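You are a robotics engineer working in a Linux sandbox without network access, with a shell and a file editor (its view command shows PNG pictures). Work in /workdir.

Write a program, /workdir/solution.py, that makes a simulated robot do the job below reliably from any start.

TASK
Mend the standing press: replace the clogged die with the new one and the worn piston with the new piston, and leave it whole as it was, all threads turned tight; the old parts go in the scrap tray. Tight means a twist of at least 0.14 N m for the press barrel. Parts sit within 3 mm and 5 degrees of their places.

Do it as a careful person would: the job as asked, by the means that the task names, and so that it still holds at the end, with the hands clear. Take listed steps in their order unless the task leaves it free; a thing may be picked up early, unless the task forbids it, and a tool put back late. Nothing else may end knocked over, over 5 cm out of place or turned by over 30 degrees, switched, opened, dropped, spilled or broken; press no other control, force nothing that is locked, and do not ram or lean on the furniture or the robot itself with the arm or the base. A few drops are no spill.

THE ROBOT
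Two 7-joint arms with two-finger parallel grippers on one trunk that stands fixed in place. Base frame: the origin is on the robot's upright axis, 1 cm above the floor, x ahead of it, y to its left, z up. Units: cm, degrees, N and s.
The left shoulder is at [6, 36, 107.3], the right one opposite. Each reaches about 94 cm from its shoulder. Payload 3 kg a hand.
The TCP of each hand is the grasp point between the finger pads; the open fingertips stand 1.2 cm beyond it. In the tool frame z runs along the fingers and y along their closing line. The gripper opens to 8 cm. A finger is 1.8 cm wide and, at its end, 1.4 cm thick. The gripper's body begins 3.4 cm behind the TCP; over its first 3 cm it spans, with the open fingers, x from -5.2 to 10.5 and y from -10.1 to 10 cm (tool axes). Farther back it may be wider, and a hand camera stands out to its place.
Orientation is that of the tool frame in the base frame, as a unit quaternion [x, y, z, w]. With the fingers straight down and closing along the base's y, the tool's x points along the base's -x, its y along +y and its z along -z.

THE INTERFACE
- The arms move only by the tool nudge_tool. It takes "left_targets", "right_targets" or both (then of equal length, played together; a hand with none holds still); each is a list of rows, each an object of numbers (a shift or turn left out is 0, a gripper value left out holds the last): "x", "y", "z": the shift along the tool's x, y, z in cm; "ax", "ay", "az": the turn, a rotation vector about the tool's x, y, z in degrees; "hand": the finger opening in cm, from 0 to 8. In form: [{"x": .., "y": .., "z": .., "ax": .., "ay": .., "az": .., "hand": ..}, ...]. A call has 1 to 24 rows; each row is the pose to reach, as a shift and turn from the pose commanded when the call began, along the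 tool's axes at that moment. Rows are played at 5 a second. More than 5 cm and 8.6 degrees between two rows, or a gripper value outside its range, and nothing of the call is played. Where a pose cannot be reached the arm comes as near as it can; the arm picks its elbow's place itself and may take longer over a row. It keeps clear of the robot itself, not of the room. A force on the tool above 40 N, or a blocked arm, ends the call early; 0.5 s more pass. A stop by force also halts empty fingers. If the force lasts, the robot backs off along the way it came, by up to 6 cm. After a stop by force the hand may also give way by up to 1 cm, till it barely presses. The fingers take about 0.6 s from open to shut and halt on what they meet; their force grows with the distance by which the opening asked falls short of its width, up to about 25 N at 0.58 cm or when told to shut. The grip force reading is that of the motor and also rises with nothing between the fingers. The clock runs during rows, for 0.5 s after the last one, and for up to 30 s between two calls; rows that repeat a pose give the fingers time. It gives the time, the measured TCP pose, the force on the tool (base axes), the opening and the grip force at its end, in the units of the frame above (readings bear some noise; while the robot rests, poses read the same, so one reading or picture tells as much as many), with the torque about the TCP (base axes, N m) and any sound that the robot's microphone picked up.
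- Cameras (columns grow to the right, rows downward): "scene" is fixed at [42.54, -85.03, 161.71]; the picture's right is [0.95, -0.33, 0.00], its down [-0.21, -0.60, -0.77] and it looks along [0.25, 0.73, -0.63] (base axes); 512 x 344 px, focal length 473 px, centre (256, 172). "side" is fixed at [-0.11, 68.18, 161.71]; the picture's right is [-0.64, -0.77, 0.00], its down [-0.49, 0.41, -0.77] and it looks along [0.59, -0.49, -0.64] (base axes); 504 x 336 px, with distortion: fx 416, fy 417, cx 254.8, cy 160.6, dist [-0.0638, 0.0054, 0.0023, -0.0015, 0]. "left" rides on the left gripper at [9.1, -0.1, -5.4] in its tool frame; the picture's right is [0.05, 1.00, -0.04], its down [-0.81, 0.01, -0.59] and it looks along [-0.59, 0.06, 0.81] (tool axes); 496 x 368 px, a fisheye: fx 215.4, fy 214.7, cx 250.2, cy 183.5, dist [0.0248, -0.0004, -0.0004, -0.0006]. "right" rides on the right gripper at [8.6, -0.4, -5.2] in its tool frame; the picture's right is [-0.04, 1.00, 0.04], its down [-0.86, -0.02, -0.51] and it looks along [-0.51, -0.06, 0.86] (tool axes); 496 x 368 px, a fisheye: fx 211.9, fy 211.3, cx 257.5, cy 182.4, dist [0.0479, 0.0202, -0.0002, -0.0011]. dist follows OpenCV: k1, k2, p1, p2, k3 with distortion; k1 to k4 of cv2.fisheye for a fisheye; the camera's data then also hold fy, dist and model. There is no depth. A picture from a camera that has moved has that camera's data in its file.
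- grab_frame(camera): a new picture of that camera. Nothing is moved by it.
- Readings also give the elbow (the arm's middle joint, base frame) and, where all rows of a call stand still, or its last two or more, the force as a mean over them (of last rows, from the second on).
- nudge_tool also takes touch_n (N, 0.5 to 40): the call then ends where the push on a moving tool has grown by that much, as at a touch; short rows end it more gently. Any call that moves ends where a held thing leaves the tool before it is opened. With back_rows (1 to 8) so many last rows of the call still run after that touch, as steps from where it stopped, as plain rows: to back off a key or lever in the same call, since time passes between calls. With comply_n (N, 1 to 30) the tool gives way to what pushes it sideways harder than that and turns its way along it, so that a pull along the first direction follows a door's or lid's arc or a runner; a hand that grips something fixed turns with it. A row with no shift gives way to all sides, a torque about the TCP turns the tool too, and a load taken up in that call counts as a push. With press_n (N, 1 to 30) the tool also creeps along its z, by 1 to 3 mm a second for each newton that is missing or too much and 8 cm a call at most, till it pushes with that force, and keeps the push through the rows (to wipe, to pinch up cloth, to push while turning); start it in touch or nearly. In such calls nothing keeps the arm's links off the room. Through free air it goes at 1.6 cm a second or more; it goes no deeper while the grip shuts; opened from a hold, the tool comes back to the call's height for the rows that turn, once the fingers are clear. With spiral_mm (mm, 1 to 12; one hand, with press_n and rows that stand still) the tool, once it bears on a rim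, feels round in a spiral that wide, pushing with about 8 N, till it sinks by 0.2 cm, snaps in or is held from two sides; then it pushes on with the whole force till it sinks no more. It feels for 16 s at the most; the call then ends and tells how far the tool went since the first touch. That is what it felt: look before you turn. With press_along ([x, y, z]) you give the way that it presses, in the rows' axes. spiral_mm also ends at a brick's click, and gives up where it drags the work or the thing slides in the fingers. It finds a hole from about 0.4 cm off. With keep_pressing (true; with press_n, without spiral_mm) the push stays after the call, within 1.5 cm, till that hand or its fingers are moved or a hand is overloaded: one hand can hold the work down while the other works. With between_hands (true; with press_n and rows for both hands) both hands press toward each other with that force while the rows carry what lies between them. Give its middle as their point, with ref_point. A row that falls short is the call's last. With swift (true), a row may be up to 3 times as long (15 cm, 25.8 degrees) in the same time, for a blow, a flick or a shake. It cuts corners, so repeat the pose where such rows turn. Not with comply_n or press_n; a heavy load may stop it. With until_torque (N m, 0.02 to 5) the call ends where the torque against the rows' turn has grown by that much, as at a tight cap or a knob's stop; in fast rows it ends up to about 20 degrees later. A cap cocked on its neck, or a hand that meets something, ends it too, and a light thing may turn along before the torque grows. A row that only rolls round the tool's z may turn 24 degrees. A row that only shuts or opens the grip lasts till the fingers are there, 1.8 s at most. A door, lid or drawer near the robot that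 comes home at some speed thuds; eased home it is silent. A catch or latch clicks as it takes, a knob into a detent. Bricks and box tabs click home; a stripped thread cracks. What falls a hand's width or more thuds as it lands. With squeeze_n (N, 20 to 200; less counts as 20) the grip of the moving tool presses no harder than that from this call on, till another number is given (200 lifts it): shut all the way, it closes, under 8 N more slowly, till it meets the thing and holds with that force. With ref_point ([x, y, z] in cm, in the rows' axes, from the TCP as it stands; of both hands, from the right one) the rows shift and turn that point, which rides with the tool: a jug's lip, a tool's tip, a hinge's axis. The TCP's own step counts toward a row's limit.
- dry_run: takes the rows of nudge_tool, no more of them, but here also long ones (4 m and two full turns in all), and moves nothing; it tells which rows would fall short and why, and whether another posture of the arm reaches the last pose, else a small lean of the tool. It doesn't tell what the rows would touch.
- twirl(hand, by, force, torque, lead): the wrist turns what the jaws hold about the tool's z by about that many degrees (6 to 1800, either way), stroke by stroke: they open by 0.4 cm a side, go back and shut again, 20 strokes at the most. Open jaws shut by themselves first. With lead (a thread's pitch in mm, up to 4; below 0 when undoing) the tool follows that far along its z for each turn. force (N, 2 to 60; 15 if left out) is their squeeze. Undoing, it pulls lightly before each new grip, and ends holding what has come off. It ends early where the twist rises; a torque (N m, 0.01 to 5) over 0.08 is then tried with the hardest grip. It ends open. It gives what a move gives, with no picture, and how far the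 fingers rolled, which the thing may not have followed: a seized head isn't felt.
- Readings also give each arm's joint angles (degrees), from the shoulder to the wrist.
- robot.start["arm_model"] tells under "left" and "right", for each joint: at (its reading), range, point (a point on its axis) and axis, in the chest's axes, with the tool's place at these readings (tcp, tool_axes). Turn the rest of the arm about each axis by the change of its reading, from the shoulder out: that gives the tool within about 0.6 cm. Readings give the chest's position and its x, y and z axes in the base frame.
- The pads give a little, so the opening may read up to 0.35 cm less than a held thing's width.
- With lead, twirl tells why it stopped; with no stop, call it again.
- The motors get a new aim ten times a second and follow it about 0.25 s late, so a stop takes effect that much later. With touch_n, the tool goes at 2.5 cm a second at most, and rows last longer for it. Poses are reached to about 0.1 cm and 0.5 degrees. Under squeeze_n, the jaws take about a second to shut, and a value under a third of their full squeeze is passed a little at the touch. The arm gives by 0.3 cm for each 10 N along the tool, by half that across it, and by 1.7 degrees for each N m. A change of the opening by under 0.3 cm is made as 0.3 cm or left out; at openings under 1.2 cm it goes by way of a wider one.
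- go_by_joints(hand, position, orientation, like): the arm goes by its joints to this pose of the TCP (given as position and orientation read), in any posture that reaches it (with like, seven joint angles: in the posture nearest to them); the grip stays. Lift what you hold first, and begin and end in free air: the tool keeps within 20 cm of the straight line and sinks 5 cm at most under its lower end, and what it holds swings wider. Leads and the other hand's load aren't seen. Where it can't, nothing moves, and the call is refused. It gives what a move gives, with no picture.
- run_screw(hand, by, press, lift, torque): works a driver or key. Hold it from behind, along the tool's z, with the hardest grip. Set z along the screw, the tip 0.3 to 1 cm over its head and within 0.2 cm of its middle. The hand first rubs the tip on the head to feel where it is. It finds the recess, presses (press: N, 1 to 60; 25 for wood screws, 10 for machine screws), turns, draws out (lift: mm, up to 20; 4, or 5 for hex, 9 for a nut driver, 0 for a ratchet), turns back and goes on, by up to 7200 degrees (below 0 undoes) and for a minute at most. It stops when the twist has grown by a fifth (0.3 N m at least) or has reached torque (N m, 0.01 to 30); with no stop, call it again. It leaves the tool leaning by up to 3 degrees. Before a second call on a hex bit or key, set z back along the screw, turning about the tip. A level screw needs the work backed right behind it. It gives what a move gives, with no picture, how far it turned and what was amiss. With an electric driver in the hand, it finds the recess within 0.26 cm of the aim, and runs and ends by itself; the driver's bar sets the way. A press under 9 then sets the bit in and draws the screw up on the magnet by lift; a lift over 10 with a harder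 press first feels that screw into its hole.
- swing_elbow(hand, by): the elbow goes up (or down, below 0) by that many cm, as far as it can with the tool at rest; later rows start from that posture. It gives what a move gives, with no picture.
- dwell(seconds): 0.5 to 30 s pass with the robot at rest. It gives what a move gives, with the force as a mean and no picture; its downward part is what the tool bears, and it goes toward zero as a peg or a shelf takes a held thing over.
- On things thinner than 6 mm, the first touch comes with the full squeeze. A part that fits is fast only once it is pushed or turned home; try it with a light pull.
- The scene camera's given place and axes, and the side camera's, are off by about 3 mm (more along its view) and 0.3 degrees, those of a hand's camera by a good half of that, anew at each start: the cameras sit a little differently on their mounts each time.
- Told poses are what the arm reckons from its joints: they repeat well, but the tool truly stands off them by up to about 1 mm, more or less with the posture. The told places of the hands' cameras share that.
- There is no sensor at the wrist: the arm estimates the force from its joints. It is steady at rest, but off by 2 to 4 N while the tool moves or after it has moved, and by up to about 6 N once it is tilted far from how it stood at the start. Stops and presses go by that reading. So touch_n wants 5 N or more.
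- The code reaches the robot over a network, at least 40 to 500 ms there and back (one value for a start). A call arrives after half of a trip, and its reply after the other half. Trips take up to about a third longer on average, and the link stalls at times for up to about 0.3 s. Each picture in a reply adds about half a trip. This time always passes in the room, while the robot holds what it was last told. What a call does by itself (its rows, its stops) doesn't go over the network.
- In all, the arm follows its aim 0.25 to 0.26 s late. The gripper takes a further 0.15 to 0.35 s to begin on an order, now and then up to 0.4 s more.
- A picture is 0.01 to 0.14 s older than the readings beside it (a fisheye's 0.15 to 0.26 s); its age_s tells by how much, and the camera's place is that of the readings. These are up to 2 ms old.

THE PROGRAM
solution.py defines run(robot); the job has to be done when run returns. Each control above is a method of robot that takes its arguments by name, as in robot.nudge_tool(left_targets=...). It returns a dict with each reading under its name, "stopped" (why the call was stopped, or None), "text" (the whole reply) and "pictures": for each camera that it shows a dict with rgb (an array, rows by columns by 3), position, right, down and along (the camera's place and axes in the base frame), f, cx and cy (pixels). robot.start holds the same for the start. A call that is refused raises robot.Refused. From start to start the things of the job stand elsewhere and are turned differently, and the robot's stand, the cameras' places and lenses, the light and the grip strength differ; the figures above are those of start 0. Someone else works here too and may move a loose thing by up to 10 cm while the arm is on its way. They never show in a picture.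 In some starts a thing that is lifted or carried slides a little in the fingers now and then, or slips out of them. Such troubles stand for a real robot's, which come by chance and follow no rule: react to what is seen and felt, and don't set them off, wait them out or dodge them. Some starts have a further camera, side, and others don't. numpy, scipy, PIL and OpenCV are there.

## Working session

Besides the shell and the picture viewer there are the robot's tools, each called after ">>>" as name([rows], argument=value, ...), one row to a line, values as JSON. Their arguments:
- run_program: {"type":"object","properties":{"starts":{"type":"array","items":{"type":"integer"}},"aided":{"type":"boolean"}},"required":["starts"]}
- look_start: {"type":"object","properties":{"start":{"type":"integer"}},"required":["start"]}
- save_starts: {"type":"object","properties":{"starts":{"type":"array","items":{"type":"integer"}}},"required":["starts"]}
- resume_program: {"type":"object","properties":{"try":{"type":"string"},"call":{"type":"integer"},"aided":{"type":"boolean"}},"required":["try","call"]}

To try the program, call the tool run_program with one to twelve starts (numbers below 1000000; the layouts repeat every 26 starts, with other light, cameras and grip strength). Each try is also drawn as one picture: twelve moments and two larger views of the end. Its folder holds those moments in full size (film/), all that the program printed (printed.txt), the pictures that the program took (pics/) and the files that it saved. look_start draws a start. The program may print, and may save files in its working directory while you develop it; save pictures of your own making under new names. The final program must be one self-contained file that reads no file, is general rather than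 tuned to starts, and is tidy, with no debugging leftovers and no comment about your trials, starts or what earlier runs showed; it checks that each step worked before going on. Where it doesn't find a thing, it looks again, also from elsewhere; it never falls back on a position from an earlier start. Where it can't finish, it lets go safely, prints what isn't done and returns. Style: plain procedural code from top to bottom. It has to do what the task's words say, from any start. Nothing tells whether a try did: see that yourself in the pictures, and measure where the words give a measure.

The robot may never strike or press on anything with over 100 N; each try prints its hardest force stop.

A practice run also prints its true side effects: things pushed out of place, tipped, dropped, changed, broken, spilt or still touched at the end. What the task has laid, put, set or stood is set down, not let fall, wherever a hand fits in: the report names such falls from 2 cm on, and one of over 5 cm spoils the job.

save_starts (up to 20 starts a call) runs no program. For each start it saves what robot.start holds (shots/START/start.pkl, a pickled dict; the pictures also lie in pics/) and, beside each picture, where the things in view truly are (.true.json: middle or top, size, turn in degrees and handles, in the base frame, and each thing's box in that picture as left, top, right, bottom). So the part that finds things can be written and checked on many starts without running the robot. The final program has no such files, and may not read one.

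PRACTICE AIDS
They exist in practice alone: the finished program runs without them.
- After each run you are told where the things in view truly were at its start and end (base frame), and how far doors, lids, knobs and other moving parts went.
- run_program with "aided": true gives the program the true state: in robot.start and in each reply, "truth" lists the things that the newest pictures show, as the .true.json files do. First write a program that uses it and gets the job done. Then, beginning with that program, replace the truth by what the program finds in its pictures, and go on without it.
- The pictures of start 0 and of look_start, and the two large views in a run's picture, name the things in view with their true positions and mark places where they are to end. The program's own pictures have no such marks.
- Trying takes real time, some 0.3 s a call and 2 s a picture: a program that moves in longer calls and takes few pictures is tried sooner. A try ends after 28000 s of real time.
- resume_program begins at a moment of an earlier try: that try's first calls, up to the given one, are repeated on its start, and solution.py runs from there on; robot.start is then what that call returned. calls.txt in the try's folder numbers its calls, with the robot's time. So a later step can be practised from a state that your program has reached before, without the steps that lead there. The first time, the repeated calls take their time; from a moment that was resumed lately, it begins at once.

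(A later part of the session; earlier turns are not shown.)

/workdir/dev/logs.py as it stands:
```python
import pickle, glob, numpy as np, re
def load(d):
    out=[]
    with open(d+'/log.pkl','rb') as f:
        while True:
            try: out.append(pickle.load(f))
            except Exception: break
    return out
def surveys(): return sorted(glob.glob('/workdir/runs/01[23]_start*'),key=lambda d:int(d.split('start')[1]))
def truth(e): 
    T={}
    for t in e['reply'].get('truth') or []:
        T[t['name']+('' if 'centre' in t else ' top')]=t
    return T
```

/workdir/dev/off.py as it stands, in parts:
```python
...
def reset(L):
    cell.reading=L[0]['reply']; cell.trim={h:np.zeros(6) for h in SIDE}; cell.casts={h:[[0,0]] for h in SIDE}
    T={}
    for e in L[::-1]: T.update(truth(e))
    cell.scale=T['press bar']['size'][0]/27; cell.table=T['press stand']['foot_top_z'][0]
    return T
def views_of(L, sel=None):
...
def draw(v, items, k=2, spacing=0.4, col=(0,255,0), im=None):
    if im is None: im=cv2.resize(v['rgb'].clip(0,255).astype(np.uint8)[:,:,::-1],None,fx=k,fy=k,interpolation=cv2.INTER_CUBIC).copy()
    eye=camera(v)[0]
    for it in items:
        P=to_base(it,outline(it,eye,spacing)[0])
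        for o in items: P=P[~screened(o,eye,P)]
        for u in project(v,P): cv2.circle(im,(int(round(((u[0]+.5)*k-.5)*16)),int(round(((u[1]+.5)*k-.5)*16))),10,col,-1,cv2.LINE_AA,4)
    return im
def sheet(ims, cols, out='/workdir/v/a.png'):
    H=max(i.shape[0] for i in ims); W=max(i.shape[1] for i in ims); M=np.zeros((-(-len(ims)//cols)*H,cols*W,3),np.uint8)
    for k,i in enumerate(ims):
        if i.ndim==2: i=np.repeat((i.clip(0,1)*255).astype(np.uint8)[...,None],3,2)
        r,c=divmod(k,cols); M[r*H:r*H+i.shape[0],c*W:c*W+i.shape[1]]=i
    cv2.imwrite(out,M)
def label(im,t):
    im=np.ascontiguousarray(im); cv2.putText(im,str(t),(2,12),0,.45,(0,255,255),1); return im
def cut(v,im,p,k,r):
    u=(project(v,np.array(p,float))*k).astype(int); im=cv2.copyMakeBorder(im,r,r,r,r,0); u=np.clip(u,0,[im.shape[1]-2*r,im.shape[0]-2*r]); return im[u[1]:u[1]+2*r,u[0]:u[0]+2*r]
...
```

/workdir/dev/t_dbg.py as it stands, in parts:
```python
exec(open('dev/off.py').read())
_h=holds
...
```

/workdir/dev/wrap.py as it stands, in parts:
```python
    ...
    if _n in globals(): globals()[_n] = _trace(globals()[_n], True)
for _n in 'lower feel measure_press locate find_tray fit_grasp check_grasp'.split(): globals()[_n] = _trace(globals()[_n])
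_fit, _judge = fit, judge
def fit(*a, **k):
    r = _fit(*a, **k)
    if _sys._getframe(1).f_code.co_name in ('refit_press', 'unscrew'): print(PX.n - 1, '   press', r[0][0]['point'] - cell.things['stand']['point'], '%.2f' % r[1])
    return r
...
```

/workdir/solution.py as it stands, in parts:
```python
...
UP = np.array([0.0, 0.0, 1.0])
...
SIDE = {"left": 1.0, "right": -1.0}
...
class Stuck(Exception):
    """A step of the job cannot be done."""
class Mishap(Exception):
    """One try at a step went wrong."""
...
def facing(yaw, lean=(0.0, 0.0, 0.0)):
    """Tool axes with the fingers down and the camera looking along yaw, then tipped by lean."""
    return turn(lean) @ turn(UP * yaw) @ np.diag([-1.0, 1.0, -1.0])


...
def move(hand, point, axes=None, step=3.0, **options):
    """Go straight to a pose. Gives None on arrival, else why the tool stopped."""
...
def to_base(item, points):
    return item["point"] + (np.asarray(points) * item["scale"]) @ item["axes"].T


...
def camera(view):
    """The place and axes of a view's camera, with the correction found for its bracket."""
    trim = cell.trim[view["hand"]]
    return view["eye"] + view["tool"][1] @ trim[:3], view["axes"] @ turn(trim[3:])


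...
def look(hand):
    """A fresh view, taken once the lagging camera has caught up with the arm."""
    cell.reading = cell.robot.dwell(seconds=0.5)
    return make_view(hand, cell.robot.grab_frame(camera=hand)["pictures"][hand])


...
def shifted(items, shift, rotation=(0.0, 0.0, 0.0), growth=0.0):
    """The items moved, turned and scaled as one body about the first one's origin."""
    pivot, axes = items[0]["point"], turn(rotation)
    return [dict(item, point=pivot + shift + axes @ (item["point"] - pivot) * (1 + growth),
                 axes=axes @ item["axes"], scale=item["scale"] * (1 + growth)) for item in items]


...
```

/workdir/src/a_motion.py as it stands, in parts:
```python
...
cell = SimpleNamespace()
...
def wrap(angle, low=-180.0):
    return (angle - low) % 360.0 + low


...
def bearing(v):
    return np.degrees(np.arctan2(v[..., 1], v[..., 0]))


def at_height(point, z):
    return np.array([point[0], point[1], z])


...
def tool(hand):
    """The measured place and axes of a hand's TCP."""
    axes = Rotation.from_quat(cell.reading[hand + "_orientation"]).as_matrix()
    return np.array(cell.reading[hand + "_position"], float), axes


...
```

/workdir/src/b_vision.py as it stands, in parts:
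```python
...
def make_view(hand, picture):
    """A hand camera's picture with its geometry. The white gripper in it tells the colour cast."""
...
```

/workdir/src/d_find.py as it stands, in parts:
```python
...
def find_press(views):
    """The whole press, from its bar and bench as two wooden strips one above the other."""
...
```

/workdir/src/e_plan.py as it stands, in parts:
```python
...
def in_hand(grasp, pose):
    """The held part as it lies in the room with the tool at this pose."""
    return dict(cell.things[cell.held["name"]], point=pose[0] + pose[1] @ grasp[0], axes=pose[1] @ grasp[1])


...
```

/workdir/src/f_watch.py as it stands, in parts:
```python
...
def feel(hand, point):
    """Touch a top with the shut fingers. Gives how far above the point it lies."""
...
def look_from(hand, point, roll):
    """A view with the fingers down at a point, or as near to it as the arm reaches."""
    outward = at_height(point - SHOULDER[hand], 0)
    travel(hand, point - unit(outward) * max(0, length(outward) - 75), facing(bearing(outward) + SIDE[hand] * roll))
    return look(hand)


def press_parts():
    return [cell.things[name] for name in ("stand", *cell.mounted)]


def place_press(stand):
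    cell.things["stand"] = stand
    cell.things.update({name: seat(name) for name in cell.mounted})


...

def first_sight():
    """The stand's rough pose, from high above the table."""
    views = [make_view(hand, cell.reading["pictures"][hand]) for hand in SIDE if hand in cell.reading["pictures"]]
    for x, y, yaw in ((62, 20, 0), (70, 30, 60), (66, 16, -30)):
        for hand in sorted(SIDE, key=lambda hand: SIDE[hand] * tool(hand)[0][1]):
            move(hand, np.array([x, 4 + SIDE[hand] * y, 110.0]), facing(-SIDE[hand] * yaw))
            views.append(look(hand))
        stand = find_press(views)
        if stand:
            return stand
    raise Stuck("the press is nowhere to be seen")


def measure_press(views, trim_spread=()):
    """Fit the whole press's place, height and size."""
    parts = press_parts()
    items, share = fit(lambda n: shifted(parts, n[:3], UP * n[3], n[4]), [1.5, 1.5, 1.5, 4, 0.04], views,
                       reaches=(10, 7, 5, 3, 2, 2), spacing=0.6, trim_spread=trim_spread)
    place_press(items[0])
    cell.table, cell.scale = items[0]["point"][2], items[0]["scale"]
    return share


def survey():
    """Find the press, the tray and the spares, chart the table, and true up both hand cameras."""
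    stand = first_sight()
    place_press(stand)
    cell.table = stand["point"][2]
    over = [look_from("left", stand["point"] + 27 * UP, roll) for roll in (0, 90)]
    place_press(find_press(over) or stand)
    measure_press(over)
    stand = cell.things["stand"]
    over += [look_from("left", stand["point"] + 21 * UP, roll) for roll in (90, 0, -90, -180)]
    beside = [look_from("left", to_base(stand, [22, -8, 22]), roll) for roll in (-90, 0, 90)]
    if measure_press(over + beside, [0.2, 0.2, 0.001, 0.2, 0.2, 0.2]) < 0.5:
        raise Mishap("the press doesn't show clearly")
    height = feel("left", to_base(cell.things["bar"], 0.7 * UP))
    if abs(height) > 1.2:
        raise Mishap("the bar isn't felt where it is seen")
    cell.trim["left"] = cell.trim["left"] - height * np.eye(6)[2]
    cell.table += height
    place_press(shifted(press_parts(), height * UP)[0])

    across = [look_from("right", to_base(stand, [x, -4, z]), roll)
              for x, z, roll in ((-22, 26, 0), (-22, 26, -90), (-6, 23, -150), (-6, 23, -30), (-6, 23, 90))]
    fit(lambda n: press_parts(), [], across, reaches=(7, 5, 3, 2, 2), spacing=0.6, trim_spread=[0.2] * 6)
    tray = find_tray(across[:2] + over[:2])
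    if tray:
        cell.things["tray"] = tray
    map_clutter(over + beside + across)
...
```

>>> run_program(starts=[3], aided=true)

```text
start 3: the program ran to its end; ended at 635 s after 361 calls; force stops 0; side effects: none; picture: runs/014_start3/film.png
truly, at the start (base frame, cm): press stand middle [61.8, 12.0, 82.0], turned -89.0 degrees; new die middle [76.3, 37.9, 76.6], turned -23.0 degrees; new piston middle [69.0, 33.1, 78.1], turned 79.0 degrees; press bar middle [61.8, 12.0, 87.9], turned -89.0 degrees; press barrel middle [61.8, 12.0, 82.3], turned 129.0 degrees; worn piston middle [61.8, 12.0, 84.0], turned -89.0 degrees; scrap tray top [73.9, -9.1, 75.2], turned -89.0 degrees; scrap tray middle [73.9, -9.1, 76.2], turned -89.0 degrees; metal ring mould middle [76.2, 8.6, 75.9], turned -93.0 degrees; square tray middle [74.3, -35.5, 76.1], turned -84.0 degrees; metal ring mould middle [89.7, -18.0, 75.9], turned -157.0 degrees
truly, at the end (base frame, cm): press stand middle [61.8, 12.0, 82.0], turned -89.0 degrees; new die middle [76.3, 37.9, 76.6], turned -23.0 degrees; new piston middle [69.0, 33.1, 78.1], turned 79.0 degrees; press bar middle [61.8, 12.0, 87.9], turned -89.0 degrees; press barrel middle [61.8, 12.0, 82.3], turned 129.0 degrees; worn piston middle [61.8, 12.0, 84.0], turned -89.0 degrees; scrap tray top [73.9, -9.1, 75.2], turned -89.0 degrees; metal ring mould middle [76.2, 8.6, 75.9], turned -93.0 degrees; scrap tray middle [73.9, -9.1, 76.2], turned -89.0 degrees; leaflet middle [101.4, 16.2, 87.7], turned -71.0 degrees; metal ring mould middle [89.7, -18.0, 75.9], turned -157.0 degrees; spares block middle [73.3, 37.1, 76.1], turned -70.0 degrees; ring post middle [100.3, -24.4, 81.1], turned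 -80.0 degrees; square tray middle [74.3, -35.5, 76.1], turned -84.0 degrees; metal ring mould middle [92.0, -35.7, 75.9], turned -169.0 degrees
Stopped, as the new piston is nowhere to be seen. Not done: survey, put_aside bar, scrap w | 362 calls 489 s
```

```bash
cd /workdir && cat runs/014_start3/out.txt | cut -c1-160 | head -50; ls runs/014_start3; du -sh runs/014_start3
```

```text
1 == survey  t0
15    measure_press  -> 0.76
38    measure_press  -> 0.45
survey : the press doesn't show clearly
39 == survey  t61
53    measure_press  -> 0.75
76    measure_press  -> 0.45
survey : the press doesn't show clearly
77 == survey  t125
91    measure_press  -> 0.76
114    measure_press  -> 0.45
survey : the press doesn't show clearly
115 == survey  t187
129    measure_press  -> 0.70
152    measure_press  -> 0.45
survey : the press doesn't show clearly
153 == survey  t250
167    measure_press  -> 0.76
190    measure_press  -> 0.50
195    lower left -> -0.51
196    feel left -> -0.51
215    find_tray  -> [73.5  -9.   75.22] t0
215    locate block -> [72.98 37.57 75.19] t0 0.45
215    locate new piston -> [69.37 33.45 77.9 ] t4 0.39
215    locate new die -> [80.83 54.06 84.49] t32 0.49
216 == seek new piston t361
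229    locate new piston -> [68.86 33.98 78.37] t0 0.53
239    locate new piston -> [69.16 33.38 78.37] t177 0.34
250    locate new piston -> [82.19 12.54 85.72] t85 0.45
261    locate new piston -> [89.48 16.17 84.07] t92 0.27
272    locate new piston -> [81.31 17.44 82.88] t85 0.51
286    locate new piston -> [88.41 15.57 84.77] t90 0.18
297    locate new piston -> [69.22 34.56 76.79] t95 0.45
307    locate new piston -> [69.25 33.17 79.42] t178 0.32
323    locate new piston -> [69.45 32.42 77.9 ] t3 0.57
334    locate new piston -> [69.54 33.14 78.37] t0 0.33
347    locate new piston -> [89.16 -7.46 84.81] t92 0.50
361    locate new piston -> [93.72 -0.8  79.2 ] t97 0.29
Stopped, as the new piston is nowhere to be seen. Not done: survey, put_aside bar, scrap worn piston, unscrew barrel, put_aside barrel, scrap clogged die, insta
calls.txt
film
film.png
log.pkl
out.txt
pics
printed.txt
solution.py
88M	runs/014_start3
```

```bash
cd /workdir && cat >> dev/off.py <<'E'
def restore(L, n):
    """cell state as logged at picture call n, and its view"""
    for e in L[:n+1]:
        if 'clock' in e['reply']: cell.reading=e['reply']
        if 'maps' in e: vars(cell).update(e['maps'])
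    vars(cell).update(pickle.loads(pickle.dumps(L[n]['cell']))); h=L[n]['kw']['camera']
    v=make_view(h,L[n]['reply']['pictures'][h]); v['n']=n; v['truth']=truth(L[n]); v['stack']=L[n]['stack']; return v
def pics(L,a=0,b=10**9): return [e['n'] for e in L if e['name']=='grab_frame' and a<=e['n']<=b]
def rd(tag): return load(sorted(glob.glob('/workdir/runs/*%s'%tag))[-1])
E
cat > dev/show.py <<'E'
exec(open('dev/off.py').read())
ims=[]; k=1; r=None
for a in sys.argv[1:]:
    if 'start' in a: L=rd(a); continue
    if a[0]=='k': k=float(a[1:]); continue
    if a[0]=='r': r=int(a[1:]); continue
    for n in (pics(L,*map(int,a.split('-'))) if '-' in a else [pics(L,0,int(a))[-1]]):
        v=restore(L,n)
        if cell.held and 'grasp' in cell.held: cell.things[cell.held['name']]=in_hand(cell.held['grasp'],tool(cell.held['hand']))
        im=draw(v,list(cell.things.values()),k,.6)
        if r: im=cut(v,im,v['tool'][0]+2*v['tool'][1][:,2],k,r)
        ims.append(label(im,'%d %s'%(n,v['stack'][-2] if len(v['stack'])>1 else '')))
sheet(ims,max(1,min(len(ims),1500//ims[0].shape[1])))
E
python dev/show.py 014_start3 16-38
```

```text
(no output)
```

View /workdir/v/a.png

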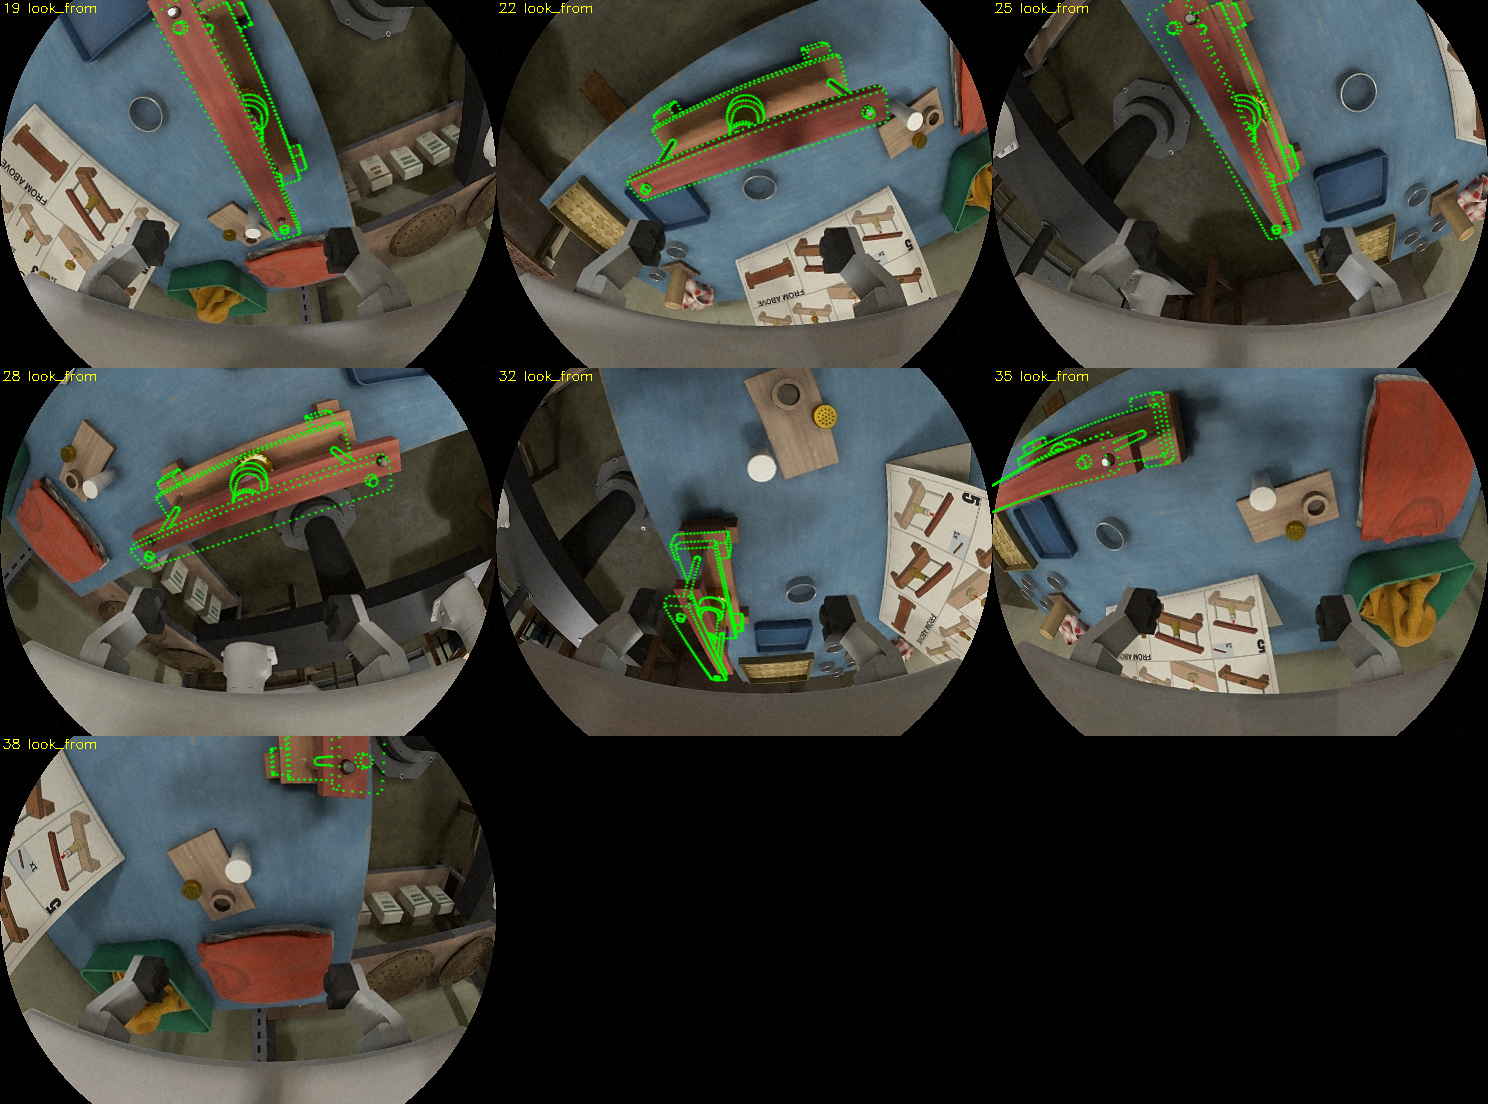

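```bash
cd /workdir && cat > dev/t_cal.py <<'E'
exec(open('dev/off.py').read())
import time
def err(T):
    st=cell.things['stand']; P=T['press stand']
    return '%s %.1f %.3f'%(st['point']-at_height(P['centre'],P['foot_top_z'][0]),wrap(bearing(st['axes'][:,0])-P['yaw']-180),st['scale']*27/T['press bar']['size'][0])
L=rd('014_start3')[:39]; T=reset(L); V=views_of(L); cell.scale=1.0; cell.things={}; cell.mounted=["bar", "worn piston", "barrel", "clogged die"]
place_press(find_press(V[:4])); print(err(T)); st=cell.things['stand']
place_press(find_press(V[4:6])); print(err(T)); place_press(find_press(V[:6])); print(err(T))
for k in range(5,len(V)+1):
    t=time.time(); sh=measure_press(V[:k][::-1],[.2,.2,.001,.2,.2,.2]); print(k,'%.2f'%sh,err(T),cell.trim['left'],'%.1fs'%(time.time()-t))
E
python dev/t_cal.py
```

```text
[ 0.1  -0.01 -0.53] 0.1 1.018
[-0.57  0.56  2.85] 0.1 0.912
[ 0.16  0.01 -0.49] -0.1 1.018
5 0.83 [ 0.06 -0.27 -0.25] 0.1 1.006 [-0.08 -0.52  0.    0.11  0.17  0.03] 0.6s
6 0.82 [ 0.08 -0.17 -0.36] 0.2 1.008 [-0.04 -0.44  0.    0.14  0.27 -0.06] 0.7s
7 0.80 [ 0.04 -0.12 -0.26] 0.4 1.009 [ 0.01 -0.33  0.    0.11  0.19 -0.18] 0.8s
8 0.80 [ 0.05 -0.05 -0.17] 0.4 1.008 [ 0.01 -0.36  0.   -0.    0.24 -0.14] 0.9s
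9 0.80 [ 0.02 -0.02  0.04] 0.3 1.001 [ 0.03 -0.34  0.   -0.12  0.19 -0.08] 1.0s
10 0.81 [ 0.02 -0.01  0.06] 0.2 1.001 [ 0.03 -0.33  0.   -0.14  0.18 -0.05] 1.1s
11 0.82 [ 0.02 -0.    0.12] 0.3 0.999 [ 0.01 -0.33  0.   -0.11  0.19 -0.11] 1.2s
12 0.82 [ 0.02 -0.01  0.12] 0.3 0.999 [ 0.02 -0.32  0.   -0.12  0.15 -0.08] 1.3s
13 0.82 [ 0.02 -0.01  0.13] 0.3 0.998 [ 0.01 -0.33  0.   -0.12  0.16 -0.08] 1.4s
```

```bash
cd /workdir && python - <<'E'
s=open('src/f_watch.py').read()
a=s.index('def first_sight'); b=s.index('    height = feel("left"')
s=s[:a]+'''def first_sight():
    """Find the press roughly, from high above the table. Gives the views."""
    views = [make_view(hand, cell.reading["pictures"][hand]) for hand in SIDE if cell.reading is cell.robot.start]
    for x, y, yaw in ((62, 20, 0), (70, 30, 60), (66, 20, -30)):
        for hand in sorted(SIDE, key=lambda hand: SIDE[hand] * tool(hand)[0][1]):
            move(hand, np.array([x, 4 + SIDE[hand] * y, 110.0]), facing(-SIDE[hand] * yaw))
            views.append(look(hand))
        stand = find_press(views)
        if stand:
            place_press(stand)
            return views
    raise Stuck("the press is nowhere to be seen")


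def measure_press(views):
    """Fit the whole press's place, height and size, and the last view's camera. Gives the match."""
    parts = press_parts()
    items, share = fit(lambda n: shifted(parts, n[:3], UP * n[3], n[4]), [1.5, 1.5, 1.5, 4, 0.04], views[::-1],
                       reaches=(10, 7, 5, 3, 2, 2), spacing=0.6, trim_spread=[0.2, 0.2, 0.001, 0.1, 0.1, 0.1])
    place_press(items[0])
    return share


def survey():
    """Find the press, the tray and the spares, chart the table, and true up both hand cameras."""
    views = first_sight()
    for spot, roll in (([0, 0, 28], 0), *(([0, 0, 22], roll) for roll in (90, 0, -90, -180)),
                       *(([22, -8, 22], roll) for roll in (-90, 0, 90))):
        views.append(look_from("left", to_base(cell.things["stand"], spot), roll))
        share = measure_press(views)
    if share < 0.55:
        raise Mishap("the press doesn't show clearly")
    stand, over, beside = cell.things["stand"], views[-8:-3], views[-3:]
'''+s[b:]
s=s.replace('''    cell.table += height
''','').replace('''    cell.things["stand"] = stand
    cell.things.update''','''    cell.things["stand"], cell.table, cell.scale = stand, stand["point"][2], stand["scale"]
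    cell.things.update''')
open('src/f_watch.py','w').write(s)
E
cat > mk.sh <<'E'
cd /workdir && cat src/*.py dev/wrap.py > solution.py && python -c "import solution"
E
sed -i "s/'lower feel measure_press locate/'lower feel locate/" dev/wrap.py; sh mk.sh
```

```text
(no output)
```

>>> run_program(starts=[3,6], aided=true)

```text
start 3: the program ran to its end; ended at 1575 s after 1048 calls; force stops 0; side effects: hp bar is still touched; picture: runs/015_start3/film.png
truly, at the start (base frame, cm): press stand middle [61.8, 12.0, 82.0], turned -89.0 degrees; new die middle [76.3, 37.9, 76.6], turned -23.0 degrees; new piston middle [69.0, 33.1, 78.1], turned 79.0 degrees; press bar middle [61.8, 12.0, 87.9], turned -89.0 degrees; press barrel middle [61.8, 12.0, 82.3], turned 129.0 degrees; worn piston middle [61.8, 12.0, 84.0], turned -89.0 degrees; scrap tray top [73.9, -9.1, 75.2], turned -89.0 degrees; scrap tray middle [73.9, -9.1, 76.2], turned -89.0 degrees; metal ring mould middle [76.2, 8.6, 75.9], turned -93.0 degrees; square tray middle [74.3, -35.5, 76.1], turned -84.0 degrees; metal ring mould middle [89.7, -18.0, 75.9], turned -157.0 degrees
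truly, at the end (base frame, cm): press stand middle [63.2, 11.2, 82.0], turned -88.0 degrees; new die middle [63.3, 11.3, 80.1], turned -163.0 degrees; new piston middle [63.2, 11.3, 84.0], turned 51.0 degrees; press bar middle [68.4, -14.5, 93.1], turned -75.0 degrees; press barrel middle [63.2, 11.2, 82.3], turned -103.0 degrees; clogged die middle [74.0, -6.3, 75.9], turned -49.0 degrees; worn piston middle [70.7, -12.5, 78.5], turned -109.0 degrees; scrap tray top [73.9, -9.1, 75.2], turned -89.0 degrees; scrap tray middle [73.9, -9.1, 76.2], turned -89.0 degrees; metal ring mould middle [76.2, 8.6, 75.9], turned -93.0 degrees; metal ring mould middle [89.7, -18.0, 75.9], turned -157.0 degrees; square tray middle [74.3, -35.5, 76.1], turned -84.0 degrees; ring post middle [100.3, -24.4, 81.1], turned -80.0 degrees; metal ring mould middle [92.0, -35.7, 75.9], turned -169.0 degrees; leaflet middle [101.4, 16.2, 87.7], turned -71.0 degrees
Stopped, as the stand is nowhere to be seen. Not done: install bar, park left, park right | 1049 calls 1605 s

start 6: the program ran to its end; ended at 927 s after 566 calls; force stops 0; side effects: hp bar is still touched; picture: runs/015_start6/film.png
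truly, at the start (base frame, cm): press stand middle [60.8, 7.2, 80.8], turned -75.0 degrees; new die middle [66.6, 32.0, 75.3], turned 127.0 degrees; new piston middle [71.5, 35.0, 78.0], turned -1.0 degrees; press bar middle [60.8, 7.2, 86.9], turned -75.0 degrees; press barrel middle [60.8, 7.2, 81.3], turned -97.0 degrees; worn piston middle [60.8, 7.2, 82.9], turned -75.0 degrees; scrap tray top [78.5, -10.2, 73.9], turned -63.0 degrees; spares block middle [67.9, 35.2, 74.8], turned -74.0 degrees; folded red t-shirt middle [62.4, 53.8, 76.6], turned -79.0 degrees; folded white t-shirt middle [62.0, 54.1, 74.5], turned -82.0 degrees
truly, at the end (base frame, cm): press stand middle [60.7, 7.5, 80.8], turned -74.0 degrees; new die middle [60.7, 7.4, 78.9], turned -157.0 degrees; new piston middle [60.7, 7.5, 82.9], turned -25.0 degrees; press bar middle [61.1, 50.3, 101.7], turned -150.0 degrees; press barrel middle [60.7, 7.5, 81.1], turned 93.0 degrees; clogged die middle [74.8, -12.6, 74.6], turned -120.0 degrees; worn piston middle [79.4, -6.4, 77.3], turned 50.0 degrees; scrap tray top [78.5, -10.2, 73.9], turned -63.0 degrees; folded red t-shirt middle [62.4, 53.8, 76.6], turned -79.0 degrees; folded white t-shirt middle [62.0, 54.1, 74.5], turned -82.0 degrees; spares block middle [67.9, 35.2, 74.8], turned -74.0 degrees; orange t-shirt middle [88.7, 63.3, 77.4], its own corners (two of the hem, then the upper outer ends) [[80.6, 62.6, 74.1], [88.0, 65.3, 74.1], [91.9, 54.1, 74.0], [81.6, 69.6, 74.2]], the middle of its top edge [97.5, 59.2, 74.1], 17% lying open; green washing tub middle [88.1, 62.3, 77.5], turned -80.0 degrees; square tray middle [75.4, -39.2, 74.8], turned -78.0 degrees
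Stopped, as the stand is nowhere to be seen. Not done: install bar, park left, park right | 567 calls 897 s
```

```bash
cd /workdir && cat runs/015_start6/out.txt | cut -c1-130 | sed 's/  */ /g' | head -170
```

```text
1 == survey t0
39 lower left -> -0.13
40 feel left -> -0.13
59 find_tray -> [ 78.5 -10. 73.49] t0
59 locate block -> [67.94 35.2 73.46] t0 0.79
59 locate new piston -> [71.54 35.02 77.92] t0 0.77
59 locate new die -> [66.56 31.97 75.26] t0 0.75
72 locate new piston -> [71.54 35.02 77.92] t0 0.74
82 locate new die -> [66.62 31.96 75.26] t0 0.79
83 == put_aside bar t151
83 == pick bar left lean0 c0.1 t151
87 press [ 0.01 -0. 0. ] 0.92
92 fit_grasp -> [-2.89 0.02 0.79] p0.1 w2.77 0.76
92 fit_grasp -> [-2.88 0.03 0.97] p1.0 w2.77 0.74
94 == set_down t170
97 fit_grasp -> [-2.93 0.07 0.89] p0.7 w2.77 0.83
97 check_grasp -> 0.11
100 lower left -> 0.07
105 refit bar [-0.06 -0.03 0. ] t0.0 0.92
106 == scrap worn piston t186
106 == pick worn piston right lean0 c0.3 t186
112 press [-0. 0.01 0. ] 0.78
119 fit_grasp -> [0.06 0. 3.08] p0.1 w2.74 0.71
119 fit_grasp -> [ 0.53 -0. 2.87] p3.9 w2.74 0.86
121 == set_down t219
124 fit_grasp -> [-0.08 0.03 3.15] p-1.3 w2.74 0.77
124 check_grasp -> 0.93
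128 fit_grasp -> [-0.1 0.04 3.2 ] p-1.0 w2.74 0.75
128 check_grasp -> 0.08
131 lower right -> -0.29
136 refit worn piston [-0.13 0.12 0. ] t0.0 0.41
137 == seek worn piston t244
150 locate worn piston -> [79.37 -6.37 77.31] t0 0.84
161 locate worn piston -> [79.39 -6.39 77.31] t0 0.82
162 == unscrew barrel t282
166 press [0. 0.01 0. ] 0.81
237 fit_grasp -> [-0.11 0.06 3.34] p0.0 w2.88 0.70
237 fit_grasp -> [-0.13 0.08 3.35] p0.5 w2.88 0.69
240 press [ 0.07 -0.01 0.04] 0.83
243 == put_aside barrel t403
243 == set_down t403
246 fit_grasp -> [-0.14 0.04 3.34] p1.3 w2.88 0.74
246 check_grasp -> 0.08
246 press [ 0.05 -0.03 0. ] 0.78
246 refit bar [-0.01 0.04 -0. ] t0.0 0.91
249 lower left -> 0.01
254 refit barrel [-0.06 0.04 0. ] t0.0 0.79
255 == scrap clogged die t420
255 == pick clogged die right lean10 c0.7 t420
261 press [ 0.06 -0.01 0. ] 0.76
266 fit_grasp -> [ 0.09 -0. 1.11] p-10.3 w2.74 0.87
266 fit_grasp -> [0.04 0. 1.16] p-10.1 w2.74 0.88
268 == set_down t445
271 fit_grasp -> [-0.34 0.03 1.35] p-12.7 w2.74 0.75
271 check_grasp -> 0.55
274 fit_grasp -> [-0.3 0.05 1.29] p-7.1 w2.74 0.92
274 check_grasp -> 0.36
277 lower right -> -0.16
292 locate clogged die -> [ 74.9 -12.55 74.66] t0 0.73
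293 == install new die t480
293 == pick new die left lean0 c0.9 t480
299 refit bar [-0.03 -0.06 0. ] t0.0 0.86
299 refit block [ 0.02 -0.02 -0. ] t0.0 0.81
299 refit new piston [ 0.01 -0.03 0. ] t0.0 0.77
299 refit new die [-0.01 0.02 -0. ] t0.0 0.76
304 fit_grasp -> [-0.15 0.02 1.16] p-0.2 w2.74 0.83
304 fit_grasp -> [-0.4 0.01 1.34] p0.1 w2.74 0.93
306 == mate new die t506
310 fit_grasp -> [-0.37 -0. 1.37] p-2.8 w2.74 0.85
310 check_grasp -> 0.19
310 press [-0.04 0.02 0. ] 0.77
310 refit barrel [0.02 0.02 0. ] t0.0 0.82
318 lower left -> -0.15
326 lower left -> -0.42
327 lower left -> -0.06
331 == install barrel t536
331 == pick barrel left lean0 c0.0 t536
336 press [ 0.01 -0.01 0. ] 0.79
336 refit barrel [-0.12 -0.09 -0. ] t0.0 0.00
install barrel: not seen in place: barrel
337 == seek barrel t542
348 locate barrel -> [66.57 9.14 76.72] t0 0.84
358 locate barrel -> [66.59 9.13 76.72] t0 0.82
359 == install barrel t575
359 == pick barrel left lean0 c0.1 t575
363 press [-0.02 -0.03 0. ] 0.83
363 refit barrel [0.02 0.02 0. ] t0.0 0.78
368 fit_grasp -> [-0.03 -0.01 3.5 ] p0.1 w2.95 0.67
368 fit_grasp -> [ 0.06 -0.01 3.51] p1.4 w2.95 0.65
370 == mate barrel t590
373 fit_grasp -> [-0.19 0. 3.57] p2.6 w2.95 0.75
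373 check_grasp -> 0.31
373 press [-0. -0.02 0. ] 0.85
381 lower left -> -0.13
389 lower left -> -0.40
390 lower left -> -0.09
394 == tighten barrel t618
397 press [-0.19 0.19 0. ] 0.75
472 lower left -> -0.00
473 feel left -> -0.00
twist 0.15 height -0.0043327690419516784
474 == install new piston t759
474 == pick new piston left lean0 c0.0 t759
478 refit bar [ 0.02 0.01 -0. ] t0.0 0.88
478 refit block [ 0. 0.02 -0. ] t0.0 0.88
478 refit new piston [0. 0.02 0. ] t0.0 0.71
483 fit_grasp -> [-0.1 0.02 3.05] p-0.1 w2.74 0.62
483 fit_grasp -> [-0.14 0.03 3.05] p-1.3 w2.74 0.67
485 == mate new piston t775
488 fit_grasp -> [-0.08 0. 3.04] p-1.0 w2.74 0.82
488 check_grasp -> 0.08
488 press [0.03 0.03 0. ] 0.90
496 lower left -> -0.51
498 lower left -> -0.04
502 == install bar t801
502 == pick bar left lean0 c1.4 t801
506 refit bar [ 0.01 -0.03 0. ] t0.0 0.92
511 fit_grasp -> [-2.86 0. 0.71] p-0.0 w2.77 0.96
511 fit_grasp -> [-2.86 0. 0.68] p-0.1 w2.77 0.97
513 == mate bar t816
517 fit_grasp -> [-2.87 0.02 0.73] p-0.1 w2.77 0.94
517 check_grasp -> 0.00
517 press [0. 0. 0.] 0.00
install bar: not seen in place: stand
519 == seek stand t822
529 locate stand -> [61.01 5.47 73.46] t0 0.27
538 locate stand -> [63.96 59.69 73.46] t0 0.17
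547 locate stand -> [61.53 4.8 73.46] t0 0.32
556 locate stand -> [63.24 11.71 73.46] t0 0.21
566 locate stand -> [63.48 44.99 73.46] t0 0.22
566 locate stand -> None 0.00
Stopped, as the stand is nowhere to be seen. Not done: install bar, park left, park right
```

```bash
cd /workdir && cat > dev/timing.py <<'E'
exec(open('dev/off.py').read())
L=rd(sys.argv[1]); import collections
R=collections.defaultdict(lambda:[0,0,0,0]); clock=0
for a,b in zip(L,L[1:]):
    k=b['name']+str(sorted(set(b['kw'])&{'touch_n','press_n'})); r=R[k]; r[0]+=1; r[1]+=b['real']-a['real']; r[2]+=b['cpu']-a['cpu']; c=b['reply'].get('clock',clock); r[3]+=c-clock; clock=c
for k,r in R.items(): print(k,np.round(r))
E
python dev/timing.py 015_start6
```

```text
nudge_tool[] [339. 552.  71. 656.]
dwell[] [83. 72.  0. 90.]
grab_frame[] [83. 56.  1.  0.]
nudge_tool['touch_n'] [35. 80.  0. 99.]
nudge_tool['press_n'] [ 26. 132.   0.  82.]
```

```bash
cd /workdir && cat runs/015_start3/out.txt | cut -c1-110 | sed 's/  */ /g' | grep -v "refit.* 0\.[6-9].$" | grep -v "fit_grasp" | awk '/lower/{printf "%s:%s ",$1,$NF; next}{print}' | head -90; cat > dev/calls.py <<'E'
exec(open('dev/off.py').read())
L=rd(sys.argv[1]); a,b=map(int,sys.argv[2].split('-')); names=sys.argv[3:]
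for e in L[a:b+1]:
    r=e['reply']; T=truth(e); kw=e['kw']; h='right' if 'right_targets' in kw else 'left'
    if names and names[0]=='press_n' and 'press_n' not in kw: continue
    s=' '.join('%s y%s t%s'%(T[n]['centre'],T[n]['yaw'],T[n]['tilt']) for n in names if n in T)
    if e['name']=='nudge_tool':
        rows=kw[h+'_targets']; print(e['n'],e['stack'][-2][:6],len(rows),'az%.0f'%rows[-1].get('az',0),r[h+'_position'],'q%.0f'%r[h+'_joint angles'][6],r[h+'_force'],r[h+'_moment'][2],'w',r[h+'_gripper_width'],(r['stopped'] or '')[4:16],s)
    elif s: print(e['n'],'pic',s)
E
python dev/calls.py 015_start6 398-470 press_n
```

```text
1 == survey t0
39:-0.07 40 feel left -> -0.07
59 find_tray -> [74. -9. 74.86] t0
59 locate block -> [73.33 37.11 74.83] t0 0.79
59 locate new piston -> [69.08 33.1 78.1 ] t0 0.76
59 locate new die -> [76.33 37.87 76.59] t0 0.84
72 locate new piston -> [69.05 33.14 78.1 ] t0 0.71
81 locate new die -> [76.33 37.86 76.59] t0 0.78
82 == put_aside bar t159
82 == pick bar left lean0 c0.1 t159
86 press [0.01 0.01 0. ] 0.90
94 == set_down t180
97 check_grasp -> 0.00
100:0.03 106 == scrap worn piston t199
106 == pick worn piston right lean0 c0.3 t199
112 press [-0.04 -0.02 0. ] 0.83
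122 == set_down t235
125 check_grasp -> 1.01
129 check_grasp -> 0.02
132:-0.38 137 refit worn piston [ 0.06 -0.11 -0. ] t0.0 0.35
138 == seek worn piston t258
149 locate worn piston -> [ 70.66 -12.53 78.6 ] t0 0.85
161 locate worn piston -> [ 70.67 -12.55 78.46] t0 0.82
162 == unscrew barrel t296
168 press [0.03 0.04 0. ] 0.84
240 press [ 0.03 -0.03 0.04] 0.90
243 == put_aside barrel t434
243 == set_down t434
246 check_grasp -> 0.09
249:0.04 255 == scrap clogged die t452
255 == pick clogged die right lean0 c0.3 t452
262 press [ 0.01 -0.09 0. ] 0.74
269 == set_down t479
273 check_grasp -> 0.34
276:-0.07 282 == install new die t499
282 == pick new die left lean0 c0.3 t499
296 == mate new die t526
300 check_grasp -> 0.47
300 press [0.09 0.07 0. ] 0.79
308:0.18 316:0.27 324:0.17 332:0.22 340:0.17 348:0.17 351 check_grasp -> 1.36
351 press [0.15 0.08 0. ] 0.77
358:0.52 366:0.45 374:0.45 382:0.41 390:0.41 398:0.40 401 check_grasp -> 0.61
401 press [-0.05 -0.15 0. ] 0.16
install new die: not seen in place: stand
403 == seek stand t638
413 locate stand -> [63.06 11.64 74.83] t0 0.62
423 locate stand -> [63.05 13.47 74.83] t0 0.50
434 locate stand -> [63.03 9.1 74.83] t0 0.47
444 locate stand -> [63.11 11.18 74.83] t0 0.71
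445 == install new die t730
445 == mate new die t730
448 check_grasp -> 0.40
448 press [ 0.05 -0.01 0. ] 0.74
456:0.44 464:0.45 472:0.42 480:0.44 488:0.43 496:0.42 499 check_grasp -> 0.25
499 press [ 0.04 -0. 0. ] 0.73
506:0.32 514:0.31 522:0.31 530:0.31 538:0.31 546:0.32 549 check_grasp -> 0.13
549 press [ 0. -0.02 0. ] 0.75
556:0.36 564:0.38 572:0.37 580:0.37 588:0.36 596:0.37 599 check_grasp -> 0.24
599 press [-0.01 0. 0. ] 0.77
606:0.24 614:0.22 622:0.23 630:0.22 638:0.23 646:0.24 649 check_grasp -> 0.14
649 press [ 0.01 -0.02 0. ] 0.77
656:0.25 664:0.31 672:0.32 680:0.32 688:0.30 696:0.31 699 check_grasp -> 0.04
699 press [-0.02 0.1 0. ] 0.77
706:0.29 714:0.29 722:0.29 730:0.33 738:0.31 746:0.19 749 == put_aside new die t1051
749 == set_down t1051
749 == set_down t1051
753 check_grasp -> 0.75
757 check_grasp -> 0.04
760:0.00 777 locate new die -> [62.19 -9.8 75.48] t0 0.80
778 == pick new die left lean0 c0.5 t1104
791 == mate new die t1132
795 check_grasp -> 0.00
795 press [0.08 0.07 0. ] 0.76
803:-0.05 811:-0.39 812:-0.02 816 == install barrel t1166
816 == pick barrel left lean0 c0.1 t1166
831 == mate barrel t1185
834 check_grasp -> 0.10
834 press [-0.01 0.02 0. ] 0.83
842:0.06 850:0.08 858:0.07 864:0.04 870:-0.23 871:0.06 875 == tighten barrel t1238
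877 press [-0.02 -0.06 0. ] 0.72
936:0.12 937 feel left -> 0.12
twist 0.02 height 0.12309416477241086
938 == install new piston t1357
938 == pick new piston left lean0 c0.0 t1357
951 == mate new piston t1376
954 check_grasp -> 0.00
954 press [ 0.02 -0.02 0. ] 0.82
962:-0.52 964:-0.00 968 == install bar t1403
968 == pick bar left lean0 c1.4 t1403
979 == mate bar t1420
412 tighte 4 az1 [60.74, 7.47, 85.05] q59 [-3.3, -0.9, 10.9] 0.08 w 2.95  
413 tighte 24 az240 [60.66, 7.45, 84.95] q-155 [-3.8, 0.2, 9.4] 0.03 w 2.95  
420 tighte 4 az1 [60.71, 7.45, 84.98] q62 [-4.9, 0.5, 10.6] -0.06 w 2.95  
421 tighte 24 az240 [60.73, 7.43, 84.88] q-153 [-3.7, 0.3, 9.9] 0.06 w 2.95  
427 tighte 4 az1 [60.7, 7.48, 84.82] q64 [-4.6, 1.3, 10.3] -0.12 w 2.95  
428 tighte 24 az240 [60.69, 7.45, 84.73] q-151 [-4.5, 1.1, 10.8] -0.04 w 2.95  
435 tighte 4 az1 [60.7, 7.45, 84.73] q66 [-3.9, -0.1, 10.7] 0.02 w 2.92  
436 tighte 24 az240 [60.69, 7.45, 84.59] q-149 [-2.3, -0.4, 9.3] 0.0 w 2.92  
445 tighte 4 az1 [60.72, 7.44, 84.63] q67 [-3.8, 0.8, 9.1] 0.02 w 2.92  
446 tighte 24 az240 [60.68, 7.43, 84.51] q-148 [-4.3, 0.3, 9.7] 0.11 w 2.92  
453 tighte 4 az1 [60.7, 7.45, 84.66] q68 [-4.0, 0.8, 10.0] 0.0 w 2.92  
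454 tighte 24 az240 [60.71, 7.47, 84.55] q8 [-0.3, -0.7, -1.3] -0.06 w 2.95 ped in row 9 
464 tighte 4 az1 [60.7, 7.44, 84.67] q-39 [-3.1, -1.3, 10.1] 0.31 w 2.84  
465 tighte 24 az24 [60.71, 7.28, 84.36] q-60 [-1.1, -4.2, 9.5] 0.16 w 2.92  
```

```bash
cd /workdir && python dev/calls.py 015_start3 878-932 press_n; python dev/calls.py 015_start3 292-310 "new die"; python dev/calls.py 015_start3 351-351 "new die" "press stand"; python dev/show.py 015_start3 k2 r185 294 300 351 448 119 125 015_start6 336 517; python - <<'E'
import sys; sys.path.insert(0,'dev')
from logs import *
L=load('runs/015_start6'); print(L[454]['reply']['stopped'])
E
```

```text
893 tighte 4 az1 [63.23, 11.22, 86.1] q73 [-3.7, 2.9, 9.8] 0.13 w 2.85  
894 tighte 24 az240 [63.24, 11.2, 86.01] q-145 [-3.0, 2.3, 8.8] 0.03 w 2.85  
902 tighte 4 az1 [63.25, 11.23, 86.06] q72 [-1.5, 1.2, 10.0] 0.09 w 2.85  
903 tighte 24 az240 [63.22, 11.24, 85.96] q-145 [-3.8, 2.5, 10.0] 0.19 w 2.85  
908 tighte 4 az1 [63.23, 11.21, 85.91] q72 [-3.8, 3.9, 10.4] 0.1 w 2.85  
909 tighte 24 az240 [63.26, 11.24, 85.82] q-145 [-2.1, 1.2, 7.6] -0.04 w 2.85  
919 tighte 4 az1 [63.24, 11.23, 85.85] q72 [-4.3, 2.2, 9.5] 0.0 w 2.85  
920 tighte 24 az240 [63.24, 11.21, 85.76] q-132 [-0.2, 1.8, -0.4] 0.23 w 2.85 ped in row 2 
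928 tighte 4 az1 [63.23, 11.22, 85.7] q-37 [-3.9, 3.0, 11.1] 0.02 w 2.82  
929 tighte 24 az24 [63.25, 11.21, 85.68] q-58 [-4.1, 4.0, 9.7] 0.04 w 2.82  
292 pick 2 az0 [76.33, 37.96, 77.69] q-9 [-0.9, 0.7, 0.0] 0.12 w 2.66  [76.3, 37.9, 76.6] y-23.0 t0
293 pic [76.3, 37.9, 76.6] y-23.0 t0
294 pic [76.3, 37.9, 76.6] y-23.0 t0
295 move 7 az-0 [76.31, 37.95, 80.22] q-9 [-1.5, 0.3, -1.6] 0.21 w 2.66  [76.3, 37.9, 79.1] y-23.0 t0
296 move 2 az-0 [76.32, 37.95, 84.85] q-9 [0.0, 0.2, -0.9] 0.07 w 2.62  [76.3, 37.9, 83.5] y-22.0 t0
297 move 10 az29 [61.62, 12.08, 84.86] q-8 [-0.8, 1.3, -0.7] 0.02 w 2.62  [61.6, 12.1, 83.2] y-51.0 t0
298 move 1 az-0 [61.66, 12.09, 83.41] q-8 [-2.0, 1.4, 0.6] 0.1 w 2.62  [61.7, 12.1, 81.8] y-51.0 t0
299 pic [61.7, 12.0, 81.8] y-51.0 t0
300 pic [61.7, 12.1, 81.8] y-51.0 t0
301 move 1 az0 [62.03, 11.96, 82.71] q-8 [-1.5, 0.2, 0.5] 0.08 w 2.62  [62.0, 11.9, 81.1] y-50.0 t2
302 move 5 az0 [62.05, 11.96, 82.09] q-8 [-1.0, 1.6, 1.6] 0.11 w 2.62 ped in row 5 [62.1, 11.9, 80.5] y-50.0 t2
303 settle 1 az0 [62.05, 11.94, 82.08] q-8 [-1.7, 2.8, 7.0] 0.11 w 2.62  [62.1, 11.9, 80.5] y-51.0 t2
304 settle 1 az-0 [62.06, 11.93, 82.07] q-8 [-1.5, 3.2, 12.3] 0.16 w 2.62  [62.1, 11.9, 80.5] y-50.0 t2
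305 settle 1 az-0 [61.99, 11.91, 81.96] q-7 [-4.1, 4.6, 16.2] 0.14 w 2.62  [62.0, 11.9, 80.4] y-50.0 t7
306 settle 1 az0 [61.98, 11.96, 81.9] q-8 [-4.1, 3.9, 16.6] 0.18 w 2.62  [62.0, 11.9, 80.4] y-50.0 t10
307 settle 1 az0 [61.98, 11.96, 81.89] q-8 [-5.8, 5.2, 17.8] 0.2 w 2.62  [62.0, 11.9, 80.4] y-50.0 t10
308 move 12 az0 [61.93, 11.94, 81.66] q-8 [-2.3, 1.5, 1.6] 0.12 w 2.62 ped in row 6 [62.0, 11.9, 80.3] y-50.0 t14
309 move 1 az0 [61.87, 11.87, 81.75] q-8 [-0.4, 0.6, 0.3] 0.02 w 2.62  [61.9, 11.9, 80.4] y-50.0 t14
310 move 1 az0 [62.05, 11.85, 81.79] q-8 [-1.1, 0.3, 0.7] 0.1 w 2.62  [62.1, 11.8, 80.4] y-50.0 t14
351 pic [62.0, 12.0, 80.4] y-51.0 t14 [62.0, 12.0, 82.0] y-89.0 t0
stopped in row 9 (left hand): the torque grew by the amount asked; the commanded pose is now the measured one
```

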